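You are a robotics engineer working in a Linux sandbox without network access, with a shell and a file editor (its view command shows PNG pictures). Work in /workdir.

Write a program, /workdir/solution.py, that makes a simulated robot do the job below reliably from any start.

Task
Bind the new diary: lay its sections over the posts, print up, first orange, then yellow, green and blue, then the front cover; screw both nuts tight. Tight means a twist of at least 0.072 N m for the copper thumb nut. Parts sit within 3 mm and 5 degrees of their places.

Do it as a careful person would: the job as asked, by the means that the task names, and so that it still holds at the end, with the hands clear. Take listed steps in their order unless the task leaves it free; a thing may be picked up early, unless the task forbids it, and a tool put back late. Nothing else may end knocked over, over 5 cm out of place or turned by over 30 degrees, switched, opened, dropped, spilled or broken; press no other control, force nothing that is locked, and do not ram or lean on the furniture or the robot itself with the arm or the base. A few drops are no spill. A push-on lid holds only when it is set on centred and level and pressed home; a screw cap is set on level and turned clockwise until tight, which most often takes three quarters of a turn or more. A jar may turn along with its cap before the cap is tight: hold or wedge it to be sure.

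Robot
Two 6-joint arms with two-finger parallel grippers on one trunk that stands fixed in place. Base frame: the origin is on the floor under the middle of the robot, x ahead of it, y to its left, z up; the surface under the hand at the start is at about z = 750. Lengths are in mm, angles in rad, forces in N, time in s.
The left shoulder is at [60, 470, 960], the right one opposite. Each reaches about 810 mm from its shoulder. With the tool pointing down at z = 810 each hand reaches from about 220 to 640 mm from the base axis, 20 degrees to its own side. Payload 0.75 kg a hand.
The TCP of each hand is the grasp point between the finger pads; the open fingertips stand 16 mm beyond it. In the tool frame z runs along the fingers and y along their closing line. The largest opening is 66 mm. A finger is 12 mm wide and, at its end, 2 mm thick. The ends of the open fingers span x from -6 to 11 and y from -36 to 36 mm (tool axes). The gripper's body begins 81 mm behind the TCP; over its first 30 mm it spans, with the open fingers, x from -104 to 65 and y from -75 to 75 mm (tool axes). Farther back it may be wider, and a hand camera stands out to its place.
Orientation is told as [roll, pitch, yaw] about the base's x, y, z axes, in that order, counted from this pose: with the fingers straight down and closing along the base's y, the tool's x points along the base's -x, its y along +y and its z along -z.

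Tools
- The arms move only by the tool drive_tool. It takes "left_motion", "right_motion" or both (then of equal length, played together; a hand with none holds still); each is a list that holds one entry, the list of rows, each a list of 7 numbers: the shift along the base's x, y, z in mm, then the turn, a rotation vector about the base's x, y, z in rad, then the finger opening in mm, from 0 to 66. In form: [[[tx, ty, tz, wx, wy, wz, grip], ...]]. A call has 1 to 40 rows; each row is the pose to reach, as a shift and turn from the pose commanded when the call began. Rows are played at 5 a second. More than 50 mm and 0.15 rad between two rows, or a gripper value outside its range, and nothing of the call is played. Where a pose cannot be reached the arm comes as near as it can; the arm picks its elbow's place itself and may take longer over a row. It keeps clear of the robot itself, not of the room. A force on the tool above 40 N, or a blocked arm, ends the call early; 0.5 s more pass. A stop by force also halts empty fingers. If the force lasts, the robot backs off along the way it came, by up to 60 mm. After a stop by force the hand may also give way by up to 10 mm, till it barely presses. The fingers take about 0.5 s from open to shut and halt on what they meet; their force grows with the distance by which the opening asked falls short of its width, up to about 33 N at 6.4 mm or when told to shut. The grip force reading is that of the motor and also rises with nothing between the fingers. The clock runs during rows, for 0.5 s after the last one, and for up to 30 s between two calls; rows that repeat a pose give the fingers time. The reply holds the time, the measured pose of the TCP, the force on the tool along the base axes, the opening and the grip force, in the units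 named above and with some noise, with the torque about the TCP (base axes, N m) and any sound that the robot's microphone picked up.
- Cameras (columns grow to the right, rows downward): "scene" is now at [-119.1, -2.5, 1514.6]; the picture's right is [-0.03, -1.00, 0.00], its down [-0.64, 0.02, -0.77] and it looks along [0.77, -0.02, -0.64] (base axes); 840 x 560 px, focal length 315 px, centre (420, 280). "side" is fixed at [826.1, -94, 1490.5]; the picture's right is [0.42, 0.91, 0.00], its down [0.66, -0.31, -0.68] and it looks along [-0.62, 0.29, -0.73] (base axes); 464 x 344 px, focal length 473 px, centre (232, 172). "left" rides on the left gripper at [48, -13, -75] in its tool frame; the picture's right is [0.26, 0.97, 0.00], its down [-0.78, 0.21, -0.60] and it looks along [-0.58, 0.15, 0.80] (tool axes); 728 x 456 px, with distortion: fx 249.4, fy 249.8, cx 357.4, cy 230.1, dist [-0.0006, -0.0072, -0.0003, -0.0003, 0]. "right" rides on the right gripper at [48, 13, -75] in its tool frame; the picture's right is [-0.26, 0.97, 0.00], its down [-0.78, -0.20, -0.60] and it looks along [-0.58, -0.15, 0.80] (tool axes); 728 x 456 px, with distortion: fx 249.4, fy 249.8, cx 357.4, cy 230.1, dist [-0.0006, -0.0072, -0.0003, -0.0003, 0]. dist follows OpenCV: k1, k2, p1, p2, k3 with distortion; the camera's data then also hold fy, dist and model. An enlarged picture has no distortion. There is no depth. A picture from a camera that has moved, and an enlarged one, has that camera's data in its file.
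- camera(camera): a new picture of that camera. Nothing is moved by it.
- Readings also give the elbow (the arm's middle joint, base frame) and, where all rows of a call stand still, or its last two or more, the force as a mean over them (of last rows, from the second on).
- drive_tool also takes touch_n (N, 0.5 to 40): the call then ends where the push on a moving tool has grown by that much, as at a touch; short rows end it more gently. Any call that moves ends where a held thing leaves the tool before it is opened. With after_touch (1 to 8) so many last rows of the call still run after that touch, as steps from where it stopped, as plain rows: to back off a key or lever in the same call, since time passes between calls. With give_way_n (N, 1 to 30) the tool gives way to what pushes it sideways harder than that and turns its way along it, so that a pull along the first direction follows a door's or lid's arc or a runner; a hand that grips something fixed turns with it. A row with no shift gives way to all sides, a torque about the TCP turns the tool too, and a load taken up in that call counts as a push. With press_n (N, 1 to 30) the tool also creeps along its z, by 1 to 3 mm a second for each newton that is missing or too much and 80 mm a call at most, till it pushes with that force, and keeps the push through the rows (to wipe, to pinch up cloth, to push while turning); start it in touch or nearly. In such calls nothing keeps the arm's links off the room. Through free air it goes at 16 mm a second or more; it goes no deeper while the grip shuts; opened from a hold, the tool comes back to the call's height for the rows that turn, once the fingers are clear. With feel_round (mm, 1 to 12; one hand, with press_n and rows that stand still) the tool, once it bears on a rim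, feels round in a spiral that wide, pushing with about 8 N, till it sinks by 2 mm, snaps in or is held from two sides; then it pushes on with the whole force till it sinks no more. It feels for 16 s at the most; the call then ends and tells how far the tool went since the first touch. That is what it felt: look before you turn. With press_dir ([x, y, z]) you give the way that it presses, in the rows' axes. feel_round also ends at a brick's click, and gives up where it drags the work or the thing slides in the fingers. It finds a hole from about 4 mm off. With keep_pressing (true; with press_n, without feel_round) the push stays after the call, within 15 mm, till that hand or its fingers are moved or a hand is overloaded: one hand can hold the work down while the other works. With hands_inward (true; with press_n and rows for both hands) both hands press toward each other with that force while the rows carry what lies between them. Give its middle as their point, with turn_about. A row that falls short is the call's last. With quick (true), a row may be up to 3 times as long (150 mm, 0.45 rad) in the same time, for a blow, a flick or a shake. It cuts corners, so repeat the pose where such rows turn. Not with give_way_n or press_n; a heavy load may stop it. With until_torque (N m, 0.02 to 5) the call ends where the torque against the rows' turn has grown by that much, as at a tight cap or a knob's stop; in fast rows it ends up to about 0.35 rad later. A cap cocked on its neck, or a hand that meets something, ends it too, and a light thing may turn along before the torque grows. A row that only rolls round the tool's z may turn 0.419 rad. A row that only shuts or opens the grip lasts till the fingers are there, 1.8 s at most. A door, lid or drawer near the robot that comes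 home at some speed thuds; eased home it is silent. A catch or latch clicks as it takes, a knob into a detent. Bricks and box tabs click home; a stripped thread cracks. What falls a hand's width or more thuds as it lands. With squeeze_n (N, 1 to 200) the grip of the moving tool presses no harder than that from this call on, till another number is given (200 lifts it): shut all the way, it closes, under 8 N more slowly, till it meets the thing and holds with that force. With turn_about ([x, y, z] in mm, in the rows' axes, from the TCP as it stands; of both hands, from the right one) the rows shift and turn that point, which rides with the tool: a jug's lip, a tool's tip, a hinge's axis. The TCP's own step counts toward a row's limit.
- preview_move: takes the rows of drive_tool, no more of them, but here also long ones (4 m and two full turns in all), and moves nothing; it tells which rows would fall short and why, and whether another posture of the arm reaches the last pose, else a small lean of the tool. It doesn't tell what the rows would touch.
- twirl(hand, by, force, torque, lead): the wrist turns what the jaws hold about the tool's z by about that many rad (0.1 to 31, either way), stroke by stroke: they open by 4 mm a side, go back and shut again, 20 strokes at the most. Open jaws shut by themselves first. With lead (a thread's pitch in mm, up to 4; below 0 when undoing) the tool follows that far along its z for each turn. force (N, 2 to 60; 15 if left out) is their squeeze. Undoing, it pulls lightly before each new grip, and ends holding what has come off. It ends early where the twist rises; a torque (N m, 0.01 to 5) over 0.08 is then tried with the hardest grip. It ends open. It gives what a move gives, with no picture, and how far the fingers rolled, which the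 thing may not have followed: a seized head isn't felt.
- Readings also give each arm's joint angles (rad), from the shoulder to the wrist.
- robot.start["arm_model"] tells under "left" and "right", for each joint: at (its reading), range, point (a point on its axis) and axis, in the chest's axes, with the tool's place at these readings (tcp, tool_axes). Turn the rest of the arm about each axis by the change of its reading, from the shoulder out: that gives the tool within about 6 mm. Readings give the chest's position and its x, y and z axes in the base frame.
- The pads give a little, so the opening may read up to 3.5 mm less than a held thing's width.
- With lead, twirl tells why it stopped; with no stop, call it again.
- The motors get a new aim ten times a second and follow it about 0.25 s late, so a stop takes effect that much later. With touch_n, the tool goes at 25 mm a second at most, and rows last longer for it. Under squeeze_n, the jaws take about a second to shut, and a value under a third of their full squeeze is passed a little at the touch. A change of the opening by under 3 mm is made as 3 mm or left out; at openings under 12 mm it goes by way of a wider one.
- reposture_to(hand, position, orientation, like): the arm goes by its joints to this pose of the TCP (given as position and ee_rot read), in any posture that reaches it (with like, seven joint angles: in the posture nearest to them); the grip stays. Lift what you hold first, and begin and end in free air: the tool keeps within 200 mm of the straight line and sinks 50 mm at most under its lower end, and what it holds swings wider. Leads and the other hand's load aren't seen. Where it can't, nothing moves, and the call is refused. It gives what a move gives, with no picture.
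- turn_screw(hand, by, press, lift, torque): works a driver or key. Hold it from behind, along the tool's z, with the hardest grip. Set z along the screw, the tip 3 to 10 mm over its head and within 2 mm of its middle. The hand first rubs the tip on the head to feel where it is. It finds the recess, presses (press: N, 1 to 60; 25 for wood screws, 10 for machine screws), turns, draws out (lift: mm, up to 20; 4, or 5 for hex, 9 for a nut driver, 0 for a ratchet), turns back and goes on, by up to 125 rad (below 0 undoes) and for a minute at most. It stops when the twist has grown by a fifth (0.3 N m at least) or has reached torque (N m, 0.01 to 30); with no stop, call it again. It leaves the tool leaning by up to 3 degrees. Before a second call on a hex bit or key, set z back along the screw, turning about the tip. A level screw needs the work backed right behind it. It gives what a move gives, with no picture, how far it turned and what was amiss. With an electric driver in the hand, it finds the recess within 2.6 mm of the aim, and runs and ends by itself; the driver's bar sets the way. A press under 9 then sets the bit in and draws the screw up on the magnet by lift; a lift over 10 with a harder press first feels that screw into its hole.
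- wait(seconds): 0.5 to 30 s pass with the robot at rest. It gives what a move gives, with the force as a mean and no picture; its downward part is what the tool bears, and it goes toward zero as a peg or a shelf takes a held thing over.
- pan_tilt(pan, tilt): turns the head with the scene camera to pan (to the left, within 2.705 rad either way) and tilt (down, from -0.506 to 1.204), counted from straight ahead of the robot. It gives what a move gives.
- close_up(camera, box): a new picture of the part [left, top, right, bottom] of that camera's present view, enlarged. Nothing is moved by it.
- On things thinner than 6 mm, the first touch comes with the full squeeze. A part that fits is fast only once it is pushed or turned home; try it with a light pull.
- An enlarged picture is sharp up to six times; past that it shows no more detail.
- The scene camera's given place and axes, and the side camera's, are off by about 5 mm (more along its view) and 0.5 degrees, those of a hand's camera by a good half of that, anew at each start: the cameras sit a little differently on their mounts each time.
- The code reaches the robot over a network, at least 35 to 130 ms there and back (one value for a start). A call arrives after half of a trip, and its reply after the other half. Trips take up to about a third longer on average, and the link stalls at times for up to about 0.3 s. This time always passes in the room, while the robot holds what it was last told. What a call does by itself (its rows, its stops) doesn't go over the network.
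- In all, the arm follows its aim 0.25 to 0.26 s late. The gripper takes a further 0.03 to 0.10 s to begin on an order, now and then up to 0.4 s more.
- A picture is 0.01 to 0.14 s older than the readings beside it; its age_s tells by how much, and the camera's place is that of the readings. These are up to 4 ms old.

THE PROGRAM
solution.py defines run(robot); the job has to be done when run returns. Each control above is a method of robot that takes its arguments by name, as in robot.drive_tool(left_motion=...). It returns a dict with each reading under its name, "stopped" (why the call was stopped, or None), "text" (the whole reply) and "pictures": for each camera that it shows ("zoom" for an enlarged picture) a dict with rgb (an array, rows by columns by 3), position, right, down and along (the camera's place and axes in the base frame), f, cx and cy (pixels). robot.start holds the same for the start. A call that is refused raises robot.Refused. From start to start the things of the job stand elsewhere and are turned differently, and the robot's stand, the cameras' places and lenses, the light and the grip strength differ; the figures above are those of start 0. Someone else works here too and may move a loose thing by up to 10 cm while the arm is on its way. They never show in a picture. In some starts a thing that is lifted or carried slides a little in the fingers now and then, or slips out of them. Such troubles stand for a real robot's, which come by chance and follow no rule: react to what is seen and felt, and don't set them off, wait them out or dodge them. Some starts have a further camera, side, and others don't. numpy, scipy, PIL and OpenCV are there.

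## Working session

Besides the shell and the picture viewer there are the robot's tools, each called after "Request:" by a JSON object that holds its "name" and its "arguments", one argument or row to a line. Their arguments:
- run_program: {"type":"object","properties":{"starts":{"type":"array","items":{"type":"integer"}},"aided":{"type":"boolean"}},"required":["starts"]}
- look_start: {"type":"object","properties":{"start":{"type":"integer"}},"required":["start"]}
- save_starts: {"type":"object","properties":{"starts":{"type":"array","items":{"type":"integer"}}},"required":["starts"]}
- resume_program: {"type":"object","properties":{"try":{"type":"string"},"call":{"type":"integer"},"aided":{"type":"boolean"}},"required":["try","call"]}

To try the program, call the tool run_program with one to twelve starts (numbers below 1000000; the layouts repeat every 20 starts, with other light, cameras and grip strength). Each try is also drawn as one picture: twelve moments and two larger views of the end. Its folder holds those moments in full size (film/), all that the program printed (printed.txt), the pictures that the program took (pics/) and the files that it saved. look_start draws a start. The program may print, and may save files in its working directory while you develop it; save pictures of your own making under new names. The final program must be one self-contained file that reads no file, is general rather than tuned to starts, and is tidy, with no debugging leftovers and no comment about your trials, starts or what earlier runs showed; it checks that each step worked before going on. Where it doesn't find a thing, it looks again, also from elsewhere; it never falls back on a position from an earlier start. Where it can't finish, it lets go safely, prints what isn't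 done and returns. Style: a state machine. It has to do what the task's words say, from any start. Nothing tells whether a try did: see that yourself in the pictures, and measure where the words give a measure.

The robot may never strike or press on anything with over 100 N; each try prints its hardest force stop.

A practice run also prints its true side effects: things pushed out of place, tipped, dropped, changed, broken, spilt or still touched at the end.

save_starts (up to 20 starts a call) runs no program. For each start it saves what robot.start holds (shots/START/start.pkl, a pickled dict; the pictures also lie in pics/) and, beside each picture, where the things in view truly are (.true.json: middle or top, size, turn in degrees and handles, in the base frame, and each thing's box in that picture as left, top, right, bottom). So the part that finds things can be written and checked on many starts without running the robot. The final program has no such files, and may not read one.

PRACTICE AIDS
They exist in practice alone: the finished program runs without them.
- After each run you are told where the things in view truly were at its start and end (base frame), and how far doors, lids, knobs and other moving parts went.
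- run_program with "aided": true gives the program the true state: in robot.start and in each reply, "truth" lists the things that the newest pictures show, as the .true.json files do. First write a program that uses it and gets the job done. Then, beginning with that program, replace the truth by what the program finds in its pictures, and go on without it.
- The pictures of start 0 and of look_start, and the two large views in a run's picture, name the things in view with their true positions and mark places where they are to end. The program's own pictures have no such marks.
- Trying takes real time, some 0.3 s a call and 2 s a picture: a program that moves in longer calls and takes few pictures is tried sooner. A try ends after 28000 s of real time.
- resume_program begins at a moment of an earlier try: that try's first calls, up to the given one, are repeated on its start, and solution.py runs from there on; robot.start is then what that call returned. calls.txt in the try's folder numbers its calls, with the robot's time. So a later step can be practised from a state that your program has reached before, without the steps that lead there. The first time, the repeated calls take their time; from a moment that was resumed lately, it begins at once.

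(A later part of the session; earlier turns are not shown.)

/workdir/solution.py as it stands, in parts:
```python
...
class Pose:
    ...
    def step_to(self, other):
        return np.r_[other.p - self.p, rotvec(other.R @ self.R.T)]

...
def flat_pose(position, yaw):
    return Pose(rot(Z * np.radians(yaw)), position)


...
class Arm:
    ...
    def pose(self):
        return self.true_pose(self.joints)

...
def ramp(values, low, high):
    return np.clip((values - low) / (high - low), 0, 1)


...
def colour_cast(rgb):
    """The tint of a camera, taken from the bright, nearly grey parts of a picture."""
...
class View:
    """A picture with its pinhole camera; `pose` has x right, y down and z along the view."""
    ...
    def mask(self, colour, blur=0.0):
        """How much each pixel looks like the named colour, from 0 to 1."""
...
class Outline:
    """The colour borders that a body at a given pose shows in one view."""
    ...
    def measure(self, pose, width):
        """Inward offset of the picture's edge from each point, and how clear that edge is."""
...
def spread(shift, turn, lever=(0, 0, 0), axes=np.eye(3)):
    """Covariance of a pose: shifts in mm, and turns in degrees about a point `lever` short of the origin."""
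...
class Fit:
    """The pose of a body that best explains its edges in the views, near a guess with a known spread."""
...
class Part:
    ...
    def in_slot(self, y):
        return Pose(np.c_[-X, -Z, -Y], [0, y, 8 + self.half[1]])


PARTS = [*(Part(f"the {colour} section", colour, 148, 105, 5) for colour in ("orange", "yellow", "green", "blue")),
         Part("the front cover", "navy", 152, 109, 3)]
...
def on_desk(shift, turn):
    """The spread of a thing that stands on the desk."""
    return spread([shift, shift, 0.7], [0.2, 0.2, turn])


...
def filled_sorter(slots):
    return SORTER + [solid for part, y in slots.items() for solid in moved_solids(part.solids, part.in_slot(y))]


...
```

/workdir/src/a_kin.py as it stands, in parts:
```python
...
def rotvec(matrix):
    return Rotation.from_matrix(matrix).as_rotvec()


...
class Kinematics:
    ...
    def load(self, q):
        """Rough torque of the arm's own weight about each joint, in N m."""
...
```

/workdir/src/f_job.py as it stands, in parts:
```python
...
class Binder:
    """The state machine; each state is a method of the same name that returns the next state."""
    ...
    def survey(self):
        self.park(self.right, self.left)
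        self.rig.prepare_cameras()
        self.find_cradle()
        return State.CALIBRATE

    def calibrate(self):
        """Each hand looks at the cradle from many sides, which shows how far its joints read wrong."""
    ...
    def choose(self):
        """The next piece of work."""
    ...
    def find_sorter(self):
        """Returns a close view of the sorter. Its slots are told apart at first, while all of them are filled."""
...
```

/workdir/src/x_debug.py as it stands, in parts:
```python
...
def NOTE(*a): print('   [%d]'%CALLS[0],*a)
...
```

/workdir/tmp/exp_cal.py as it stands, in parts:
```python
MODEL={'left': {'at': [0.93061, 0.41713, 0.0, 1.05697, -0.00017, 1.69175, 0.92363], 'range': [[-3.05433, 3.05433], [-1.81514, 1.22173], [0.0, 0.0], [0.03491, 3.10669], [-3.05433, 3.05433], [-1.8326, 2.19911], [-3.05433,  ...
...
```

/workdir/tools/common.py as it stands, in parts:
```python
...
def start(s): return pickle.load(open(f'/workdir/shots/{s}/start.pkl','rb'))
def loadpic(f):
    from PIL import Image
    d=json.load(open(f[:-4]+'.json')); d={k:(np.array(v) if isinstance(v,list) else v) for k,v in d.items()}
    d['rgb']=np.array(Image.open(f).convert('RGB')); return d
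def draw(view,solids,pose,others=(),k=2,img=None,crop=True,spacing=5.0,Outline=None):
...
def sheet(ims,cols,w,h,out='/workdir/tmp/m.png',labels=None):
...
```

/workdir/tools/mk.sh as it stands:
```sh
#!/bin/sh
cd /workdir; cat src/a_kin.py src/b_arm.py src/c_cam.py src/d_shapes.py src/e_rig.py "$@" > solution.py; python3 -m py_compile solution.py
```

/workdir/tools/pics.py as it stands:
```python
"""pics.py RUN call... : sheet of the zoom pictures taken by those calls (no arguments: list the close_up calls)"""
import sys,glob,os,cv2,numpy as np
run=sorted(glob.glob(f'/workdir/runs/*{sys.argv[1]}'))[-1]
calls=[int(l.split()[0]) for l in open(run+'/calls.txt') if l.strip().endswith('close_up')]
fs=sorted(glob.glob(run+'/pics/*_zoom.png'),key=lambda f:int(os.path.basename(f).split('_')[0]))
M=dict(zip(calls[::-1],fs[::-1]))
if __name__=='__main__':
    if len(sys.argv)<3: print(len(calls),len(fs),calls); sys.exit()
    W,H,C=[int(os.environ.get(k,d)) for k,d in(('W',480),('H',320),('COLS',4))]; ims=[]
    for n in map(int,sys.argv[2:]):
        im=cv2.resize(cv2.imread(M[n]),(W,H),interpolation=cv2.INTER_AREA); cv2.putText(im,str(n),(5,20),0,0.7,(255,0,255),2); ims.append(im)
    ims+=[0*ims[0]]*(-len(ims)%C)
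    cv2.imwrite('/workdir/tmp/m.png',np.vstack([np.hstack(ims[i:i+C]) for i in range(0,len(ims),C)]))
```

View /workdir/runs/066_start1019/film.png

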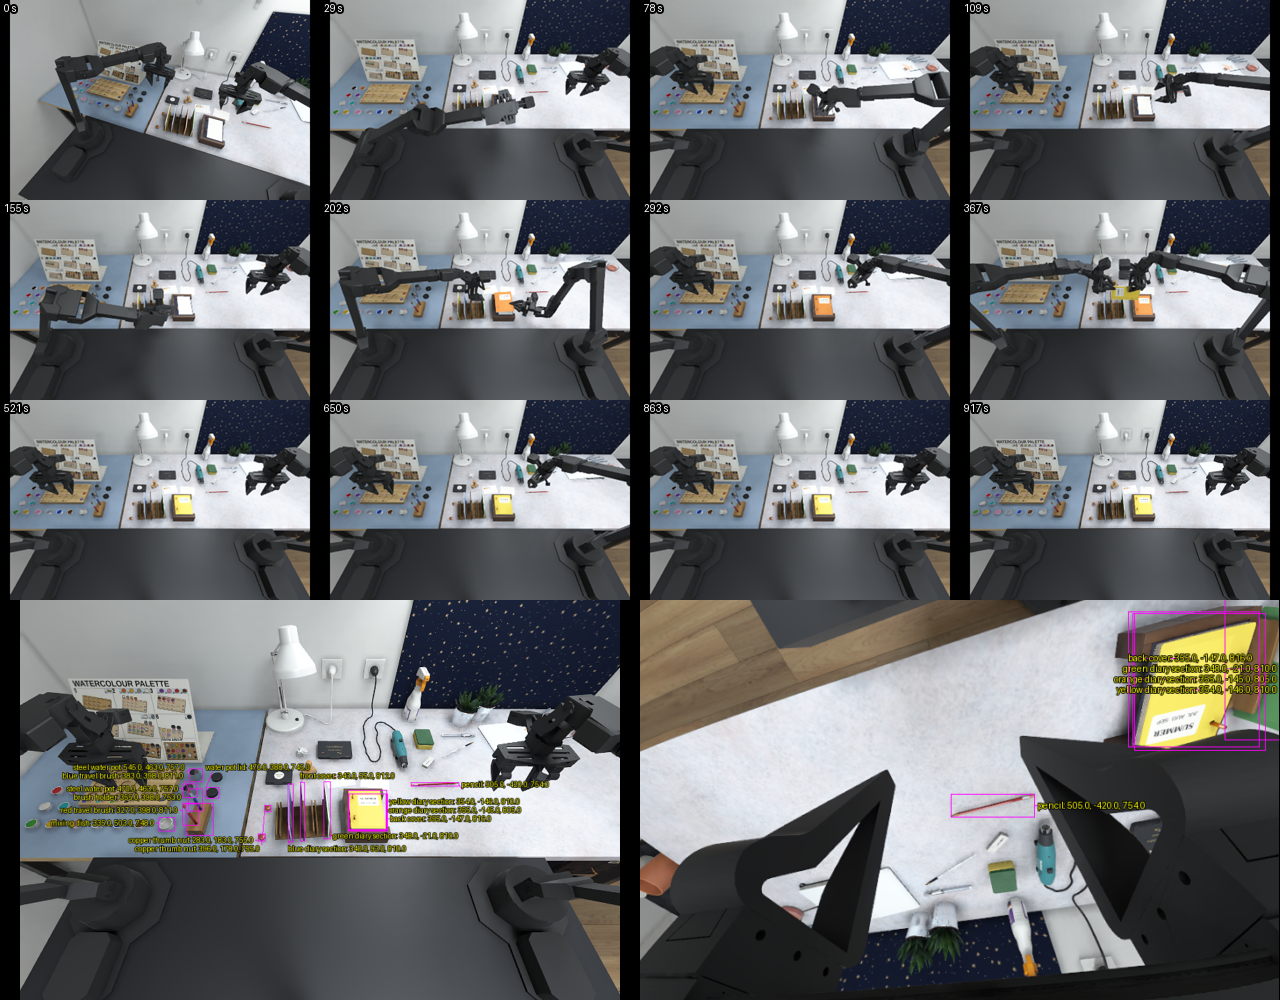

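```bash
cd /workdir && W=620 H=414 COLS=3 python3 tools/pics.py 066_start1019 47 135 200 203 214 233; sed -n '/^def sorter_guesses/,/^def [a-r]/p' src/d_shapes.py src/e_rig.py; sed -n '/^def filled_sorter/,/^def /p' src/d_shapes.py; sed -n 100,290p src/c_cam.py
```

```text
def sorter_guesses(view, table, parts):
    """Likely sorter poses, each with the slot of every part that should still stand in it."""
    points = [(x, y + side, table + z) for y in SLOTS for x in (-66, -5, 30, 66) for z, side in ((80, 0), (100, 0))]
    found = []
    for yaw in range(-40, 41, 4):
        fits = sweep(view, points, [part.colour for part in parts], yaw)
        fits = fits.reshape(len(DESK), len(parts), len(SLOTS), -1).mean(-1)
        score = np.minimum(fits.max(2).sum(1), np.sort(fits.max(1))[:, -len(parts):].sum(1))
        for _ in range(2):
            best = score.argmax()
            rows, slots = linear_sum_assignment(-fits[best])
            found.append((fits[best][rows, slots].sum(), flat_pose(DESK[best] + Z * table, yaw), tuple(slots)))
            score[np.linalg.norm(DESK - DESK[best], axis=1) < 30] = 0
    guesses = []
    for _, pose, slots in sorted(found, key=lambda entry: -entry[0]):
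        if all(slots != other or np.linalg.norm(pose.p - place.p) > 25 for place, other in guesses):
            guesses.append((pose, slots))
    return [(pose, dict(zip(parts, SLOTS[list(slots)]))) for pose, slots in guesses[:3]]


def nut_sized_blobs(view, table, border):
        self.edges = np.array([(a, b, *np.delete(hull.simplices[a], k))
                               for a in range(len(self.faces)) for k, b in enumerate(hull.neighbors[a]) if a < b])

    def distance(self, eye, rays):
        """How far each ray travels before it meets the piece."""
        slope = rays @ self.planes[:, :3].T
        slope[np.abs(slope) < 1e-9] = 1e-9
        reach = -(self.planes[:, :3] @ eye + self.planes[:, 3]) / slope
        enter, leave = np.where(slope < 0, reach, 0).max(1), np.where(slope > 0, reach, np.inf).min(1)
        return np.where((enter < leave) & (enter > 0), enter, np.inf)

    def silhouette(self, eye):
        """Close points along the outline seen from the eye, with their tangents and inward normals."""
        facing = self.faces[:, :3] @ eye + self.faces[:, 3] > 0
        rows = [np.zeros((0, 9))]
        for _, _, i, j in self.edges[facing[self.edges[:, 0]] != facing[self.edges[:, 1]]]:
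            a, b = self.corners[i], self.corners[j]
            length = np.linalg.norm(b - a)
            inward = unit(np.cross(a - eye, b - a))
            inward *= np.sign(inward @ (self.corners.mean(0) - a))
            trim = min(3.0, 0.15 * length)
            along = np.arange(trim, length - trim, 0.25)[:, None] / length
            rows.append(np.c_[a + along * (b - a), np.tile(np.r_[(b - a) / length, inward], (len(along), 1))])
        return np.split(np.vstack(rows), 3, axis=1)


def first_hit(view, pixels, bodies):
    """Distance and colour of the nearest modelled piece behind each pixel."""
    rays = view.rays(pixels)
    nearest, colours = np.full(len(rays), np.inf), np.full(len(rays), "", "U12")
    for solids, pose in bodies:
        eye, local = pose.inv()(view.pose.p), rays @ pose.R
        for solid in solids:
            distance = solid.distance(eye, local)
            colours[distance < nearest] = solid.colour
            nearest = np.minimum(nearest, distance)
    return nearest, colours


class Outline:
    """The colour borders that a body at a given pose shows in one view."""

    def __init__(self, view, solids, pose, others, spacing):
        self.view = view
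        rows, colours = [np.zeros((0, 7))], []
        for solid in (s for s in solids if s.traced):
            points, tangents, inward = solid.silhouette(pose.inv()(view.pose.p))
            pixels = view.project(pose(points))
            run = view.project(pose(points + 0.25 * tangents)) - pixels
            length = np.linalg.norm(run, axis=1) * view.shows(pixels)
            keep = np.diff(np.cumsum(length) // spacing, prepend=0) > 0
            normals = unit(run[keep] @ [[0, 1], [-1, 0]])
            side = view.project(pose(points[keep] + 0.25 * inward[keep])) - pixels[keep]
            normals *= np.sign(np.sum(normals * side, axis=1, keepdims=True))
            rows.append(np.c_[points[keep], pixels[keep], normals])
            colours += [solid.colour] * keep.sum()
        points, pixels, normals = np.split(np.vstack(rows), [3, 5], axis=1)
        colours, bodies = np.array(colours, "U12"), [(solids, pose), *others]
        reach = np.linalg.norm(pose(points) - view.pose.p, axis=1)
        (_, inner), (depth, edge), (_, near), (_, far) = (
            first_hit(view, pixels + step * normals, bodies) for step in (2.5, 0.2, -0.2, -2.5))
        keep = (inner == colours) & (edge == colours) & (depth > reach - 4) & (near != colours) & (far != colours)
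        self.points, self.normals, self.colours = points[keep], normals[keep], colours[keep]
        self.plain = (near == far)[keep]

    def slopes(self, pose):
        """Pixels of inward movement of each point for a small step of the body."""
        world = pose(self.points)
        here = self.view.project(world)
        shift = np.stack([np.sum((self.view.project(world + 0.01 * axis) - here) * self.normals, axis=1) / 0.01
                          for axis in (X, Y, Z)], axis=1)
        return np.c_[shift, np.cross(world - pose.p, shift)]

    def lookup(self, pixels, blur=0.0):
        """Each point's own colour mask at pixels[..., point, :]."""
        values = np.zeros(pixels.shape[:-1], np.float32)
        for colour in set(self.colours):
            own = self.colours == colour
            values[..., own] = sample(self.view.mask(colour, blur), pixels[..., own, :])
        return values

    def contrast(self, turns, shifts, scale):
        """Summed colour step across the outline, for each of many poses."""
        pixels = self.view.project(self.points @ turns.transpose(0, 2, 1) + shifts[:, None])
        step = scale * self.normals
        return (self.lookup(pixels + step, 0.6 * scale) - self.lookup(pixels - step, 0.6 * scale)).sum(1)

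    def measure(self, pose, width):
        """Inward offset of the picture's edge from each point, and how clear that edge is."""
        if not len(self.points):
            return np.zeros(0), np.zeros(0)
        offsets = np.arange(-width - 2, width + 2.1, 0.5)
        pixels = self.view.project(pose(self.points)) + offsets[:, None, None] * self.normals
        light, mask = sample(self.view.light, pixels), self.lookup(pixels)
        light *= 255 / GAMMA * (light.mean(0) + 0.004) ** (1 / GAMMA - 1)
        slope = np.linalg.norm(light[6:-2] - light[2:-6], axis=-1)
        step, offsets = np.maximum(mask[8:] - mask[:-8], 0.35 * np.isin(self.colours, GLOSSY)), offsets[4:-4]
        peaks = (slope[1:-1] >= slope[:-2]) & (slope[1:-1] > slope[2:])
        merit = peaks * np.sqrt(slope[1:-1]) * step[1:-1] / (1 + (offsets[1:-1, None] / width) ** 2)
        best, each = merit.argmax(0) + 1, np.arange(len(self.points))
        a, b, c = slope[best - 1, each], slope[best, each], slope[best + 1, each]
        fine = np.clip(0.25 * (c - a) / np.maximum(2 * b - a - c, 1e-3), -0.5, 0.5)
        return offsets[best] + fine, (merit.max(0) > 0) * ramp(step[best, each], 0.08, 0.4) * ramp(b, 3, 12)


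def spread(shift, turn, lever=(0, 0, 0), axes=np.eye(3)):
    """Covariance of a pose: shifts in mm, and turns in degrees about a point `lever` short of the origin."""
    modes = np.zeros((6, 6))
    modes[:3, :3] = (axes * shift).T
    modes[3:, 3:] = (axes * np.radians(turn)).T
    modes[3:, :3] = np.cross(modes[3:, 3:], lever)
    return modes.T @ modes + np.diag([1e-4] * 3 + [1e-8] * 3)


class Fit:
    """The pose of a body that best explains its edges in the views, near a guess with a known spread."""

    def __init__(self, views, solids, guess, prior, others=(), spacing=5.0):
        self.views, self.solids, self.others, self.spacing = views, solids, others, spacing
        self.guess, self.stiffness = guess, np.linalg.inv(prior)
        self.pose, self.quality, self.support, self.covariance = guess, 0.0, 0.0, prior
        results = [self.refine(pose, (5.0, 3.0, 2.5)) for pose in self.search(prior)]
        if results:
            results.append(self.refine(guess, (2.5, 2.5, 2.5)))
            _, self.pose, self.quality, self.support, self.covariance = max(results, key=lambda r: r[0])

    def outlines(self, pose, thinning=1.0):
        return [Outline(view, self.solids, pose, self.others, self.spacing * thinning) for view in self.views]

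    def search(self, prior):
        """Coarse to fine random search on blurred colour masks; returns the best few distinct poses."""
        random = np.random.default_rng(0)
        outlines = self.outlines(self.guess)
        thinning = max(1.0, sum(len(o.points) for o in outlines) / 160)
        slopes = np.vstack([o.slopes(self.guess) for o in outlines])
        if len(slopes) < 6:
            return []
        metric = slopes.T @ slopes / len(slopes)
        roam = np.sqrt(np.trace(metric @ prior))
        kept, scatter = np.zeros((1, 6)), 1.5 * prior
        for scale in [s for s in (12.0, 8.0, 5.0, 5.0, 3.0, 3.0, 2.0) if s < max(0.6 * roam, 2.5)]:
            steps = np.vstack([kept, kept[random.integers(len(kept), size=1800)]
                               + random.standard_normal((1800, 6)) @ np.linalg.cholesky(scatter).T])
            turns = Rotation.from_rotvec(steps[:, 3:]).as_matrix() @ self.guess.R
            outlines = self.outlines(self.guess.stepped(kept[0]), thinning)
            score = sum(o.contrast(turns, self.guess.p + steps[:, :3], scale) for o in outlines)
            score = score / max(sum(len(o.points) for o in outlines), 1)
            steps = steps[np.argsort(0.002 * np.sum(steps @ self.stiffness * steps, axis=1) - score)]
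            kept = []
            while len(steps) and len(kept) < 16:
                kept.append(steps[0])
                apart = steps - steps[0]
                steps = steps[np.sum(apart @ metric * apart, axis=1) > (0.8 * scale) ** 2]
            kept, scatter = np.array(kept), np.linalg.inv(4 * self.stiffness + 8 * metric / scale ** 2)
        return [self.guess.stepped(step) for step in kept[:2]]

    def refine(self, pose, widths):
        """Robust least squares on the edges, to a fraction of a pixel."""
        for width in widths:
            outlines = self.outlines(pose)
            slopes = np.vstack([o.slopes(pose) for o in outlines])
            offsets, clear = np.hstack([o.measure(pose, width) for o in outlines])
            trust = clear * np.where(np.hstack([o.plain for o in outlines]), 1.0, 0.3)
            away, step = self.guess.step_to(pose), np.zeros(6)
            for tolerance in (width, 1.5, 1.0, 0.7, 0.7):
                weight = 0.5 * trust / (1 + ((offsets - slopes @ step) / tolerance) ** 2) ** 2
                normal = slopes.T @ (weight[:, None] * slopes) + self.stiffness
                step = np.linalg.solve(normal, slopes.T @ (weight * offsets) - self.stiffness @ away)
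            pose = pose.stepped(step)
        support = np.sum(clear * ramp(np.abs(offsets - slopes @ step), 1.6, 0.8))
        away = self.guess.step_to(pose)
        quality = support / max(len(offsets), 6)
        return quality - 0.002 * away @ self.stiffness @ away, pose, quality, support, np.linalg.inv(normal)
```

View /workdir/tmp/m.png

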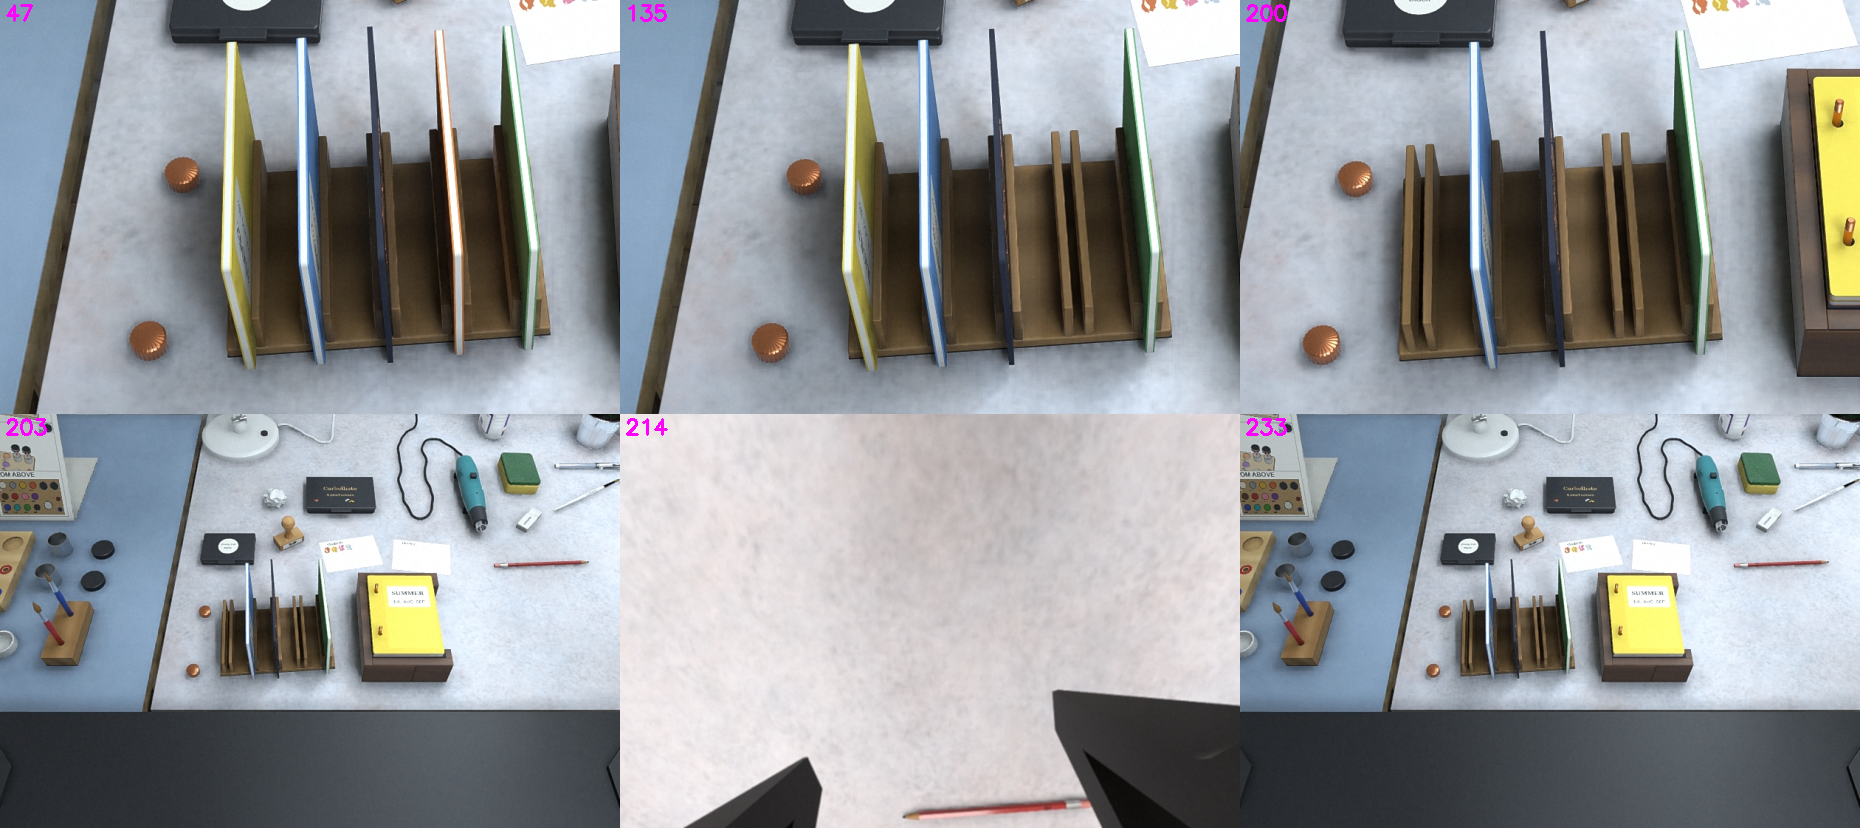

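```bash
cd /workdir && cat > tmp/t47.py <<'E'
import sys; sys.path[:0]=['/workdir','/workdir/tools']
sys.argv=['x','066_start1019']
from pics import M,run
from common import loadpic,draw,sheet
from solution import *
import glob
np.set_printoptions(precision=1,suppress=True,linewidth=150)
cast=colour_cast(loadpic(run+'/pics/007_scene.png')['rgb']); print('cast',cast.round(3).tolist())
def V(n): return View(loadpic(M[n]),cast)
true=flat_pose([343,54,750],5); slots=dict(zip(PARTS,[-38,76,-76,38,0]))
ims=[];lab=[]
for n,k in ((46,0),(47,0),(120,1),(135,1),(194,2),(200,2)):
    v=V(n); kn={p:y for p,y in slots.items() if p in PARTS[k:]}
    f=Fit([v],filled_sorter(kn),true,on_desk(8,4)); print(n,v.f.__round__(),'true guess q %.2f n %d'%(f.quality,f.support),true.step_to(f.pose)[:3])
    o=Outline(v,filled_sorter(kn),f.pose,(),5.0); off,cl=o.measure(f.pose,2.5); good=cl*ramp(abs(off),1.6,.8)
    print('    ',{str(c):(int((o.colours==c).sum()),round(float(good[o.colours==c].mean()),2)) for c in sorted(set(o.colours))})
    ims.append(draw(v,filled_sorter(kn),f.pose,Outline=Outline)); lab.append(str(n))
    if n==200:
        g=f.pose@PARTS[2].in_slot(-76); rest=[(filled_sorter({p:slots[p] for p in PARTS[3:]}),f.pose)]
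        f2=Fit([v],PARTS[2].solids,g,spread([3,1,1],[3,.3,1],Z*52),rest); print('   green q %.2f n %d'%(f2.quality,f2.support),g.step_to(f2.pose)[:3])
        o=Outline(v,PARTS[2].solids,f2.pose,rest,5.0); off,cl=o.measure(f2.pose,2.5); good=cl*ramp(abs(off),1.6,.8)
        print('    ',{str(c):(int((o.colours==c).sum()),round(float(good[o.colours==c].mean()),2)) for c in sorted(set(o.colours))})
        cv2.imwrite('tmp/m2.png',np.hstack([v.rgb[...,::-1]]+[np.dstack([(255*v.mask(c)).astype('u1')]*3) for c in('green','white')]))
sheet(ims,3,620,440,labels=lab)
E
python3 tmp/t47.py; grep -n "def filled_sorter" -A8 src/*.py
```

```text
src/e_rig.py:279:def filled_sorter(slots):
src/e_rig.py-280-    return SORTER + [solid for part, y in slots.items() for solid in moved_solids(part.solids, part.in_slot(y))]Traceback (most recent call last):
  File "/workdir/tmp/t47.py", line 8, in <module>
    cast=colour_cast(loadpic(run+'/pics/007_scene.png')['rgb']); print('cast',cast.round(3).tolist())
                             ~~~^~~~~~~~~~~~~~~~~~~~~~
TypeError: unsupported operand type(s) for +: 'function' and 'str'
```

View /workdir/tmp/m.png

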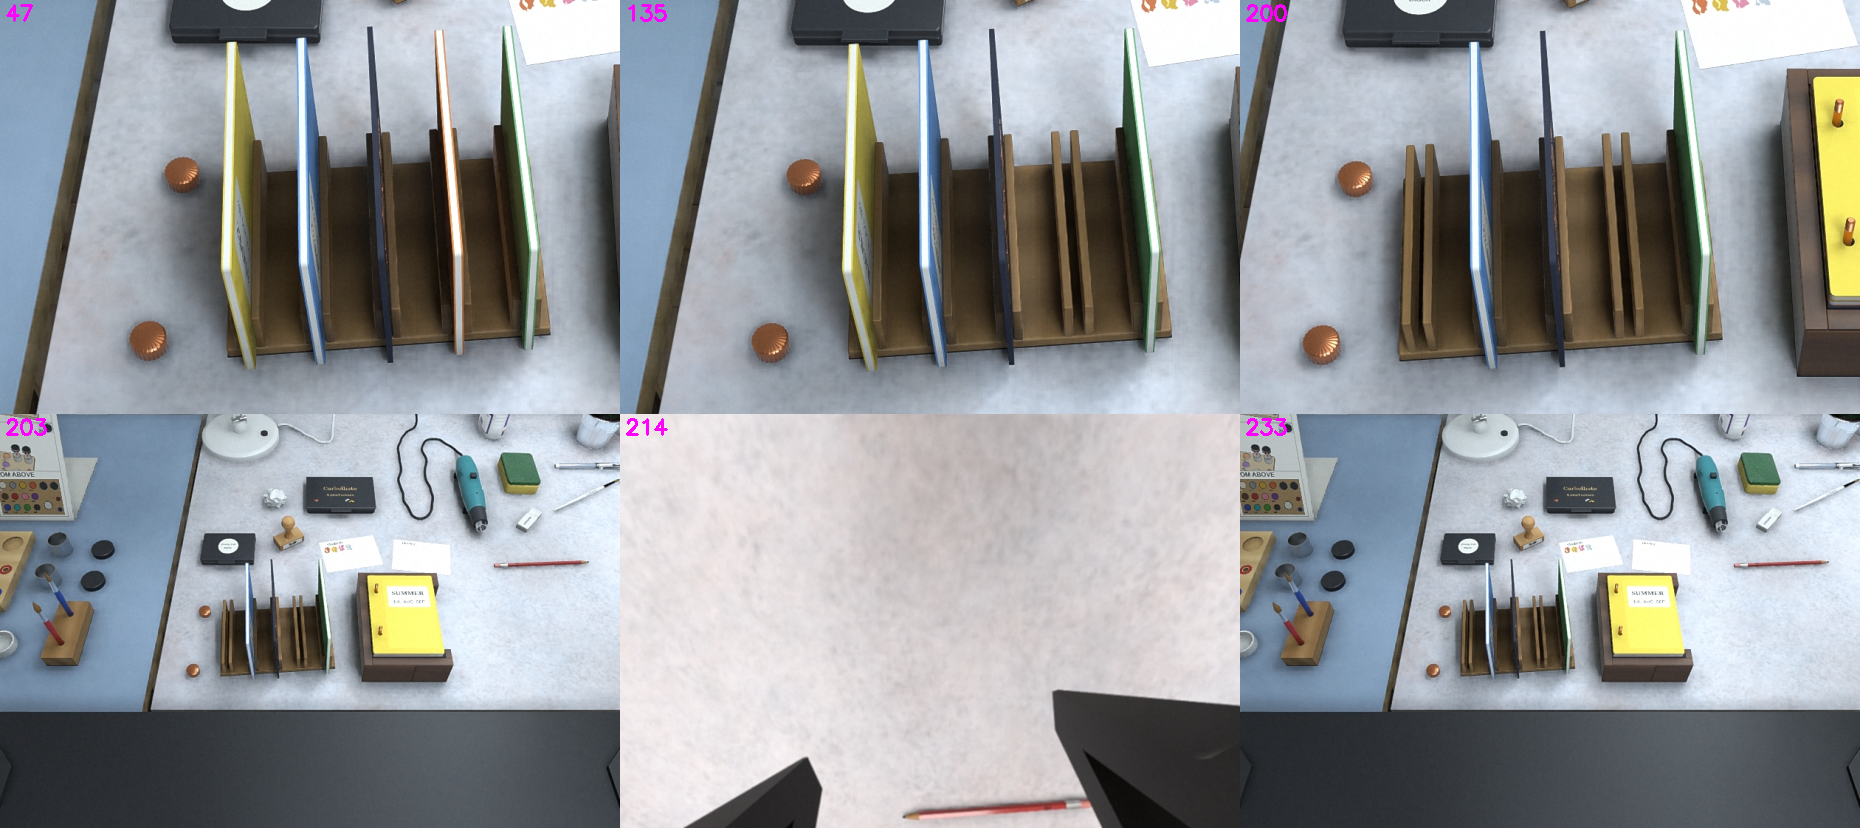

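```bash
cd /workdir && sed -i 's/from pics import M,run/from pics import M,run as RUN/; s/loadpic(run+/loadpic(RUN+/' tmp/t47.py && ls runs/066_start1019/pics | grep scene.png; python3 tmp/t47.py
```

```text
000_scene.png
007_scene.png
cast [0.956, 1.007, 1.037]
46 726 true guess q 0.70 n 218 [1.5 0.7 0.1]
     {'blue': (28, 0.54), 'green': (34, 0.91), 'navy': (32, 0.95), 'orange': (15, 0.82), 'white': (124, 0.52), 'wood': (45, 0.83), 'yellow': (37, 0.78)}
47 2044 true guess q 0.79 n 924 [0.2 0.7 2.2]
     {'blue': (122, 0.97), 'green': (120, 0.92), 'navy': (90, 0.98), 'navy top': (63, 0.63), 'orange': (162, 0.43), 'white': (350, 0.82), 'wood': (141, 0.65), 'yellow': (120, 0.98)}
120 726 true guess q 0.70 n 191 [1.4 1.  0.1]
     {'blue': (30, 0.57), 'green': (33, 0.93), 'navy': (32, 0.95), 'white': (93, 0.48), 'wood': (47, 0.87), 'yellow': (37, 0.77)}
135 2044 true guess q 0.84 n 776 [0.2 1.  2.1]
     {'blue': (122, 0.97), 'green': (120, 0.96), 'navy': (90, 0.98), 'navy top': (66, 0.46), 'white': (264, 0.81), 'wood': (147, 0.64), 'yellow': (120, 0.99)}
194 726 true guess q 0.68 n 155 [1.4 1.1 0. ]
     {'blue': (31, 0.61), 'green': (31, 0.91), 'navy': (32, 0.95), 'navy top': (10, 0.34), 'white': (62, 0.4), 'wood': (62, 0.8)}
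200 2044 true guess q 0.77 n 603 [0.7 1.2 1.4]
     {'blue': (122, 0.94), 'green': (120, 0.96), 'navy': (90, 0.97), 'navy top': (67, 0.45), 'white': (175, 0.76), 'wood': (208, 0.58)}
   green q 0.78 n 162 [-0.  -0.1  0. ]
     {'green': (120, 0.95), 'white': (88, 0.54)}
```

```bash
cd /workdir && sed -n '/^class Sighting/,/^def on_desk/p' src/e_rig.py; python3 - <<'E'
import pickle,json,numpy as np
m=pickle.load(open('/workdir/shots/19/start.pkl','rb'))['arm_model']
E
head -6 runs/066_start1019/calls.txt
```

```text
class Sighting:
    """The cradle's pose in the frame of an arm's camera or, with no arm, of the scene camera."""

    def __init__(self, rig, arm, cradle):
        view = rig.look(cradle(corners_of(CRADLE)), arm, 35 if arm else 20)
        prior = spread(5, 3 if arm else 0.6, cradle.p - view.pose.p)
        fit = Fit([view], CRADLE, cradle, prior, arm.bodies() if arm else ())
        self.rig, self.arm, self.quality, self.seen = rig, arm, fit.quality, view.pose.inv() @ fit.pose
        self.stand = (view.joints, arm.kin.load(view.joints)) if arm else view.given_pose
        self.whiten = np.linalg.inv(np.linalg.cholesky(4 * fit.covariance + spread(0.2, 0.12)))

    def misfit(self, cradle):
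        if self.arm:
            camera = self.arm.true_pose(*self.stand) @ self.arm.mount
        else:
            camera = self.stand @ self.rig.scene_error
        return self.whiten @ cradle.step_to(camera @ self.seen)


def adjust(rig, cradle, sightings):
    """Adjust the arms' errors, the camera mounts and the cradle's pose so that all sightings of the cradle agree.

    Returns the cradle's pose and each sighting's misfit.
    """
    degree = np.radians(1)
    arm_scale = np.r_[degree * np.array([1, 1, 0, 1, 2.5, 2, 2]), degree * np.array([0, .04, 0, .04, .15, .15, 0]),
                      2, 2, 3, [0.3 * degree] * 3, 3, 3, 3, 0.4 * degree, 0.4 * degree, 0]
    scale = np.r_[30, 30, 2, 0, 0, 3 * degree, 5, 5, 8, [0.5 * degree] * 3, arm_scale, arm_scale]
    free = scale > 0
    # The readings are nearly right where the hands usually work.
    usual = [arm.kin.inverse(Pose(TOOL_DOWN, [400, 0.4 * arm.kin.shoulder[1], 810]), arm.kin.at) for arm in rig.arms]

    def errors(numbers):
        values = np.zeros(len(scale))
        values[free] = numbers * scale[free]
        placed, rig.scene_error = cradle.stepped(values[:6]), Pose().stepped(values[6:12])
        for arm, q, own in zip(rig.arms, usual, np.split(values[12:], 2)):
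            arm.base, arm.offsets, arm.flex, arm.mount = Pose(), own[:7], own[7:14], arm.given_mount.stepped(own[14:20])
            arm.base = Pose(None, arm.kin.forward(q).p).stepped(own[20:]) @ Pose(None, -arm.true_pose(q).p)
        return placed, np.array([sighting.misfit(placed) for sighting in sightings])

    def residuals(numbers):
        rows = errors(numbers)[1]
        return np.r_[(rows / (1 + np.sum(rows ** 2, axis=1, keepdims=True) / 16) ** 0.3).ravel(), numbers]

    placed, rows = errors(least_squares(residuals, np.zeros(free.sum()), max_nfev=30, ftol=1e-4).x)
    return placed, np.linalg.norm(rows, axis=1)


# ---------------------------------------------------------------- finding things on the desk

TABLE = 750.0
DESK = np.stack(np.meshgrid(np.arange(200.0, 660, 5), np.arange(-420.0, 440, 5), [0.0]), -1).reshape(-1, 3)


def locate(name, views, solids, guess, prior, others, least=0.4, spacing=5.0):
    """The pose of a thing near the guess; the search is widened once before the thing counts as missing."""
    fit = Fit(views, solids, guess, prior, others, spacing)
    if fit.quality < least + 0.25:
        wider = Fit(views, solids, guess, 12 * prior, others, spacing)
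        fit = wider if wider.quality > fit.quality + 0.12 else fit
    if fit.quality < least:
        raise Trouble(f"{name} is not where it was expected")
    return fit.pose


def on_desk(shift, turn):
1 0.8 s reposture_to
2 4.7 s drive_tool
3 5.5 s reposture_to
4 8.9 s drive_tool
5 10.2 s pan_tilt
6 10.3 s camera
```

Request:
{"name": "save_starts", "arguments": {
  "starts": [1019,1011]
}}

```text
shots/1019: start.pkl, pics/000_scene.true.json, pics/000_right.true.json, pics/000_left.true.json, pics/000_side.true.json
shots/1011: start.pkl, pics/000_scene.true.json, pics/000_right.true.json, pics/000_left.true.json, pics/000_side.true.json
```

```bash
cd /workdir && cat > tools/model.py <<'E'
"""model.py START : print a MODEL line for resumed experiments"""
import pickle,json,sys,numpy as np
m=pickle.load(open(f'/workdir/shots/{sys.argv[1]}/start.pkl','rb'))['arm_model']
print('\nMODEL=%r'%json.loads(json.dumps(m,default=lambda a:np.asarray(a).tolist())))
E
python3 tools/model.py 1019 > tmp/exp_cal.py; cat >> tmp/exp_cal.py <<'E'
def _run(robot):
    robot.start['arm_model']=MODEL; job=Binder(robot)
    job.survey(); job.calibrate(); job.choose()
    NOTE('scene_error',job.rig.scene_error.p,np.degrees(rotvec(job.rig.scene_error.R)))
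    job.find_sorter(); NOTE(job.sorter.p,np.degrees(rotvec(job.sorter.R)),list(job.slots.values()))
E
tools/mk.sh src/f_job.py src/x_debug.py tmp/exp_cal.py
```

```text
(no output)
```

Request:
{"name": "resume_program", "arguments": {
  "try": "runs/066_start1019",
  "call": 4
}}

```text
start 1019: the program ran to its end; ended at 188 s after 59 calls; force stops 0; side effects: none; picture: runs/068_start1019/film.png
truly, at the start (base frame, mm): orange diary section middle [346.0, 17.0, 810.0], turned -85.0 degrees; yellow diary section middle [337.0, 130.0, 810.0], turned -85.0 degrees; green diary section middle [349.0, -21.0, 810.0], turned -85.0 degrees; blue diary section middle [340.0, 92.0, 810.0], turned -85.0 degrees; front cover middle [343.0, 54.0, 812.0], turned 95.0 degrees; copper thumb nut middle [283.0, 183.0, 755.0], turned -25.0 degrees; copper thumb nut middle [396.0, 178.0, 755.0], turned -180.0 degrees; back cover middle [355.0, -147.0, 816.0], turned -90.0 degrees; binding cradle middle [355.0, -146.0, 776.0], turned -90.0 degrees; red travel brush middle [327.0, 398.0, 811.0], turned -90.0 degrees; blue travel brush middle [383.0, 398.0, 811.0], turned -90.0 degrees; letter sorter middle [343.0, 54.0, 770.0], turned -85.0 degrees; ink pad lid middle [534.0, 150.0, 765.0], turned to -0.0 degrees (shut 0.0, open 175.0); ink pad middle [535.0, 150.0, 756.0], turned -90.0 degrees; brush holder middle [355.0, 398.0, 753.0], turned -90.0 degrees; water pot lid middle [470.0, 388.0, 745.0], turned -90.0 degrees
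truly, at the end (base frame, mm): orange diary section middle [346.0, 17.0, 810.0], turned -85.0 degrees; yellow diary section middle [337.0, 130.0, 810.0], turned -85.0 degrees; green diary section middle [349.0, -21.0, 810.0], turned -85.0 degrees; blue diary section middle [340.0, 92.0, 810.0], turned -85.0 degrees; front cover middle [343.0, 54.0, 812.0], turned 95.0 degrees; copper thumb nut middle [283.0, 183.0, 755.0], turned -25.0 degrees; copper thumb nut middle [396.0, 178.0, 755.0], turned -180.0 degrees; red travel brush middle [327.0, 398.0, 811.0], turned -90.0 degrees; blue travel brush middle [383.0, 398.0, 811.0], turned -90.0 degrees; brush holder middle [355.0, 398.0, 753.0], turned -90.0 degrees; mixing dish middle [335.0, 503.0, 748.0], turned -90.0 degrees; steel water pot middle [470.0, 463.0, 757.0], turned -90.0 degrees; water pot lid middle [470.0, 388.0, 745.0], turned -90.0 degrees; pencil middle [505.0, -420.0, 754.0], turned -87.0 degrees; back cover middle [355.0, -147.0, 816.0], turned -90.0 degrees; steel water pot middle [545.0, 463.0, 757.0], turned -90.0 degrees
truly, parts that move: ink pad lid turns from 0 (shut) to 175 (open) degrees: -0 at the start, -0 to -0 on the way, -0 at the end; paint tin lid turns from 0 (shut) to 115 (open) degrees: -0 at the start, -0 to -0 on the way, -0 at the end
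```

```bash
cd /workdir && cp tmp/keep/final_v13.py solution.py; grep -v '^ *$' $(ls -d runs/06* | tail -1)/printed.txt | cut -c1-220 | tail -40
```

```text
   fit6 __init__ [16] q0.84 n403 d [-11.4 -10.    0.7] [-1.9  2.   1.9]
   fit7 __init__ [18] q0.82 n482 d [ 0.7 -3.2  2.5] [-1.9  2.7  3.7]
   fit8 __init__ [20] q0.98 n452 d [-6.  -6.6  0.6] [-2.5  2.5  3. ]
   fit9 __init__ [22] q0.93 n465 d [-2.  -7.9  8.2] [-1.7  2.2  3.1]
   fit10 __init__ [24] q0.97 n495 d [-2.6 -7.   3.6] [-2.1  2.4  3.2]
   fit11 __init__ [28] q0.98 n413 d [ 6.6  3.9 -6. ] [-2.3 -2.2  3.9]
   fit12 __init__ [30] q0.87 n464 d [11.5  8.4 -0.9] [-2.  -1.9  3.9]
   fit13 __init__ [32] q0.91 n458 d [ -4.7   2.6 -14.3] [-2.6 -1.9  4.1]
   fit14 __init__ [34] q0.96 n464 d [  6.4  -3.9 -10.2] [-2.  -1.8  3.2]
   fit15 __init__ [36] q0.85 n474 d [-0.6  7.5 -9.5] [-2.6 -2.4  4.1]
   fit16 __init__ [38] q0.90 n447 d [ 6.   0.7 -9.2] [-2.7 -2.4  4. ]
   fit17 __init__ [40] q0.93 n392 d [ -6.8  -1.  -18.2] [-2.4 -1.8  3.9]
   fit18 __init__ [42] q0.97 n403 d [  0.9  -0.6 -12.8] [-2.9 -2.2  4. ]
   [43] adjust [ 355.48 -147.38  802.69] [0.2 0.8 0.9 0.8 1.  1.  1.2 1.3 1.3 0.7 0.6 1.5 1.  1.  0.8 0.5 0.8] [[0.5, 0.1, 0.0, 0.2, -2.2, 0.8, -2.3], [-0.4, -0.1, 0.0, 0.2, 2.9, -0.1, 2.1]]
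== [43] choose t=116
   [43] scene_error [ 1.34 -0.31  0.72] [-0.14 -0.08 -0.14]
   fit19 find_sorter [44] q0.31 n96 d [18.7 -1.4  0.1] [-0.   0.   0.7]
   fit20 find_sorter [44] q0.21 n70 d [ 7.1 -1.3  0. ] [0.  0.  0.5]
   fit21 find_sorter [44] q0.48 n157 d [19.4  7.   0.1] [ 0.   0.  -3.3]
   fit22 find_sorter [46] q0.35 n157 d [ 3.6  8.2 -0. ] [-0.1 -0.1  0.8]
   fit23 find_sorter [46] q0.27 n157 d [1.8 5.4 0. ] [-0.1 -0.1  4.8]
   fit24 find_sorter [46] q0.27 n157 d [-3.2  0.4  0. ] [-0.1 -0.1 -3.2]
   fit25 find_sorter [48] q0.19 n68 d [-11.1 -10.1  -0. ] [ 0.  -0.   0.1]
   fit26 find_sorter [48] q0.16 n74 d [-9.6 -5.2 -0. ] [ 0.  -0.   0.1]
   fit27 find_sorter [48] q0.15 n67 d [-20.9 -11.1  -0.1] [ 0.  -0.  -3.9]
   fit28 find_sorter [50] q0.04 n17 d [-7.3 -2.7 -0.1] [ 0. -0. -0.]
   fit29 find_sorter [50] q0.03 n18 d [-0.4 -2.3  0. ] [-0.  -0.   2.2]
   fit30 find_sorter [50] q0.04 n14 d [10.1 -0.1  0.1] [ 0.   0.  -0.6]
   fit31 find_sorter [52] q0.07 n58 d [ 4.3 -5.5  0.1] [0.  0.  4.3]
   fit32 find_sorter [52] q0.09 n58 d [ 2.6 -4.5  0.1] [-0.   0.   0.3]
   fit33 find_sorter [52] q0.18 n43 d [24.8 -3.3 -0.1] [0.  0.  0.1]
   fit34 find_sorter [54] q0.00 n1 d [-0.3  0.3  0. ] [-0.  -0.  -0.1]
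   fit35 find_sorter [54] q0.01 n7 d [ 0.2  1.3 -0. ] [-0.  -0.   0.8]
   fit36 find_sorter [54] q0.00 n0 d [0. 0. 0.] [0. 0. 0.]
   fit37 find_sorter [57] q0.89 n549 d [-7.1 -1.   0.5] [-0.  -0.   0.7]
   fit38 find_sorter [57] q0.75 n503 d [-0.2  1.8  0.6] [-0.  -0.   0.7]
   fit39 find_sorter [57] q0.61 n420 d [39.2  2.7  0.5] [0.1 0.  4.7]
   fit40 find_sorter [59] q0.80 n946 d [-1.2  0.4  1.1] [0.2 0.2 0.1]
   [59] [341.66  54.38 751.33] [0.15 0.18 4.76] [np.float64(-38.0), np.float64(76.0), np.float64(-76.0), np.float64(38.0), np.float64(0.0)]
   memory 352 cpu 58 real 174
```

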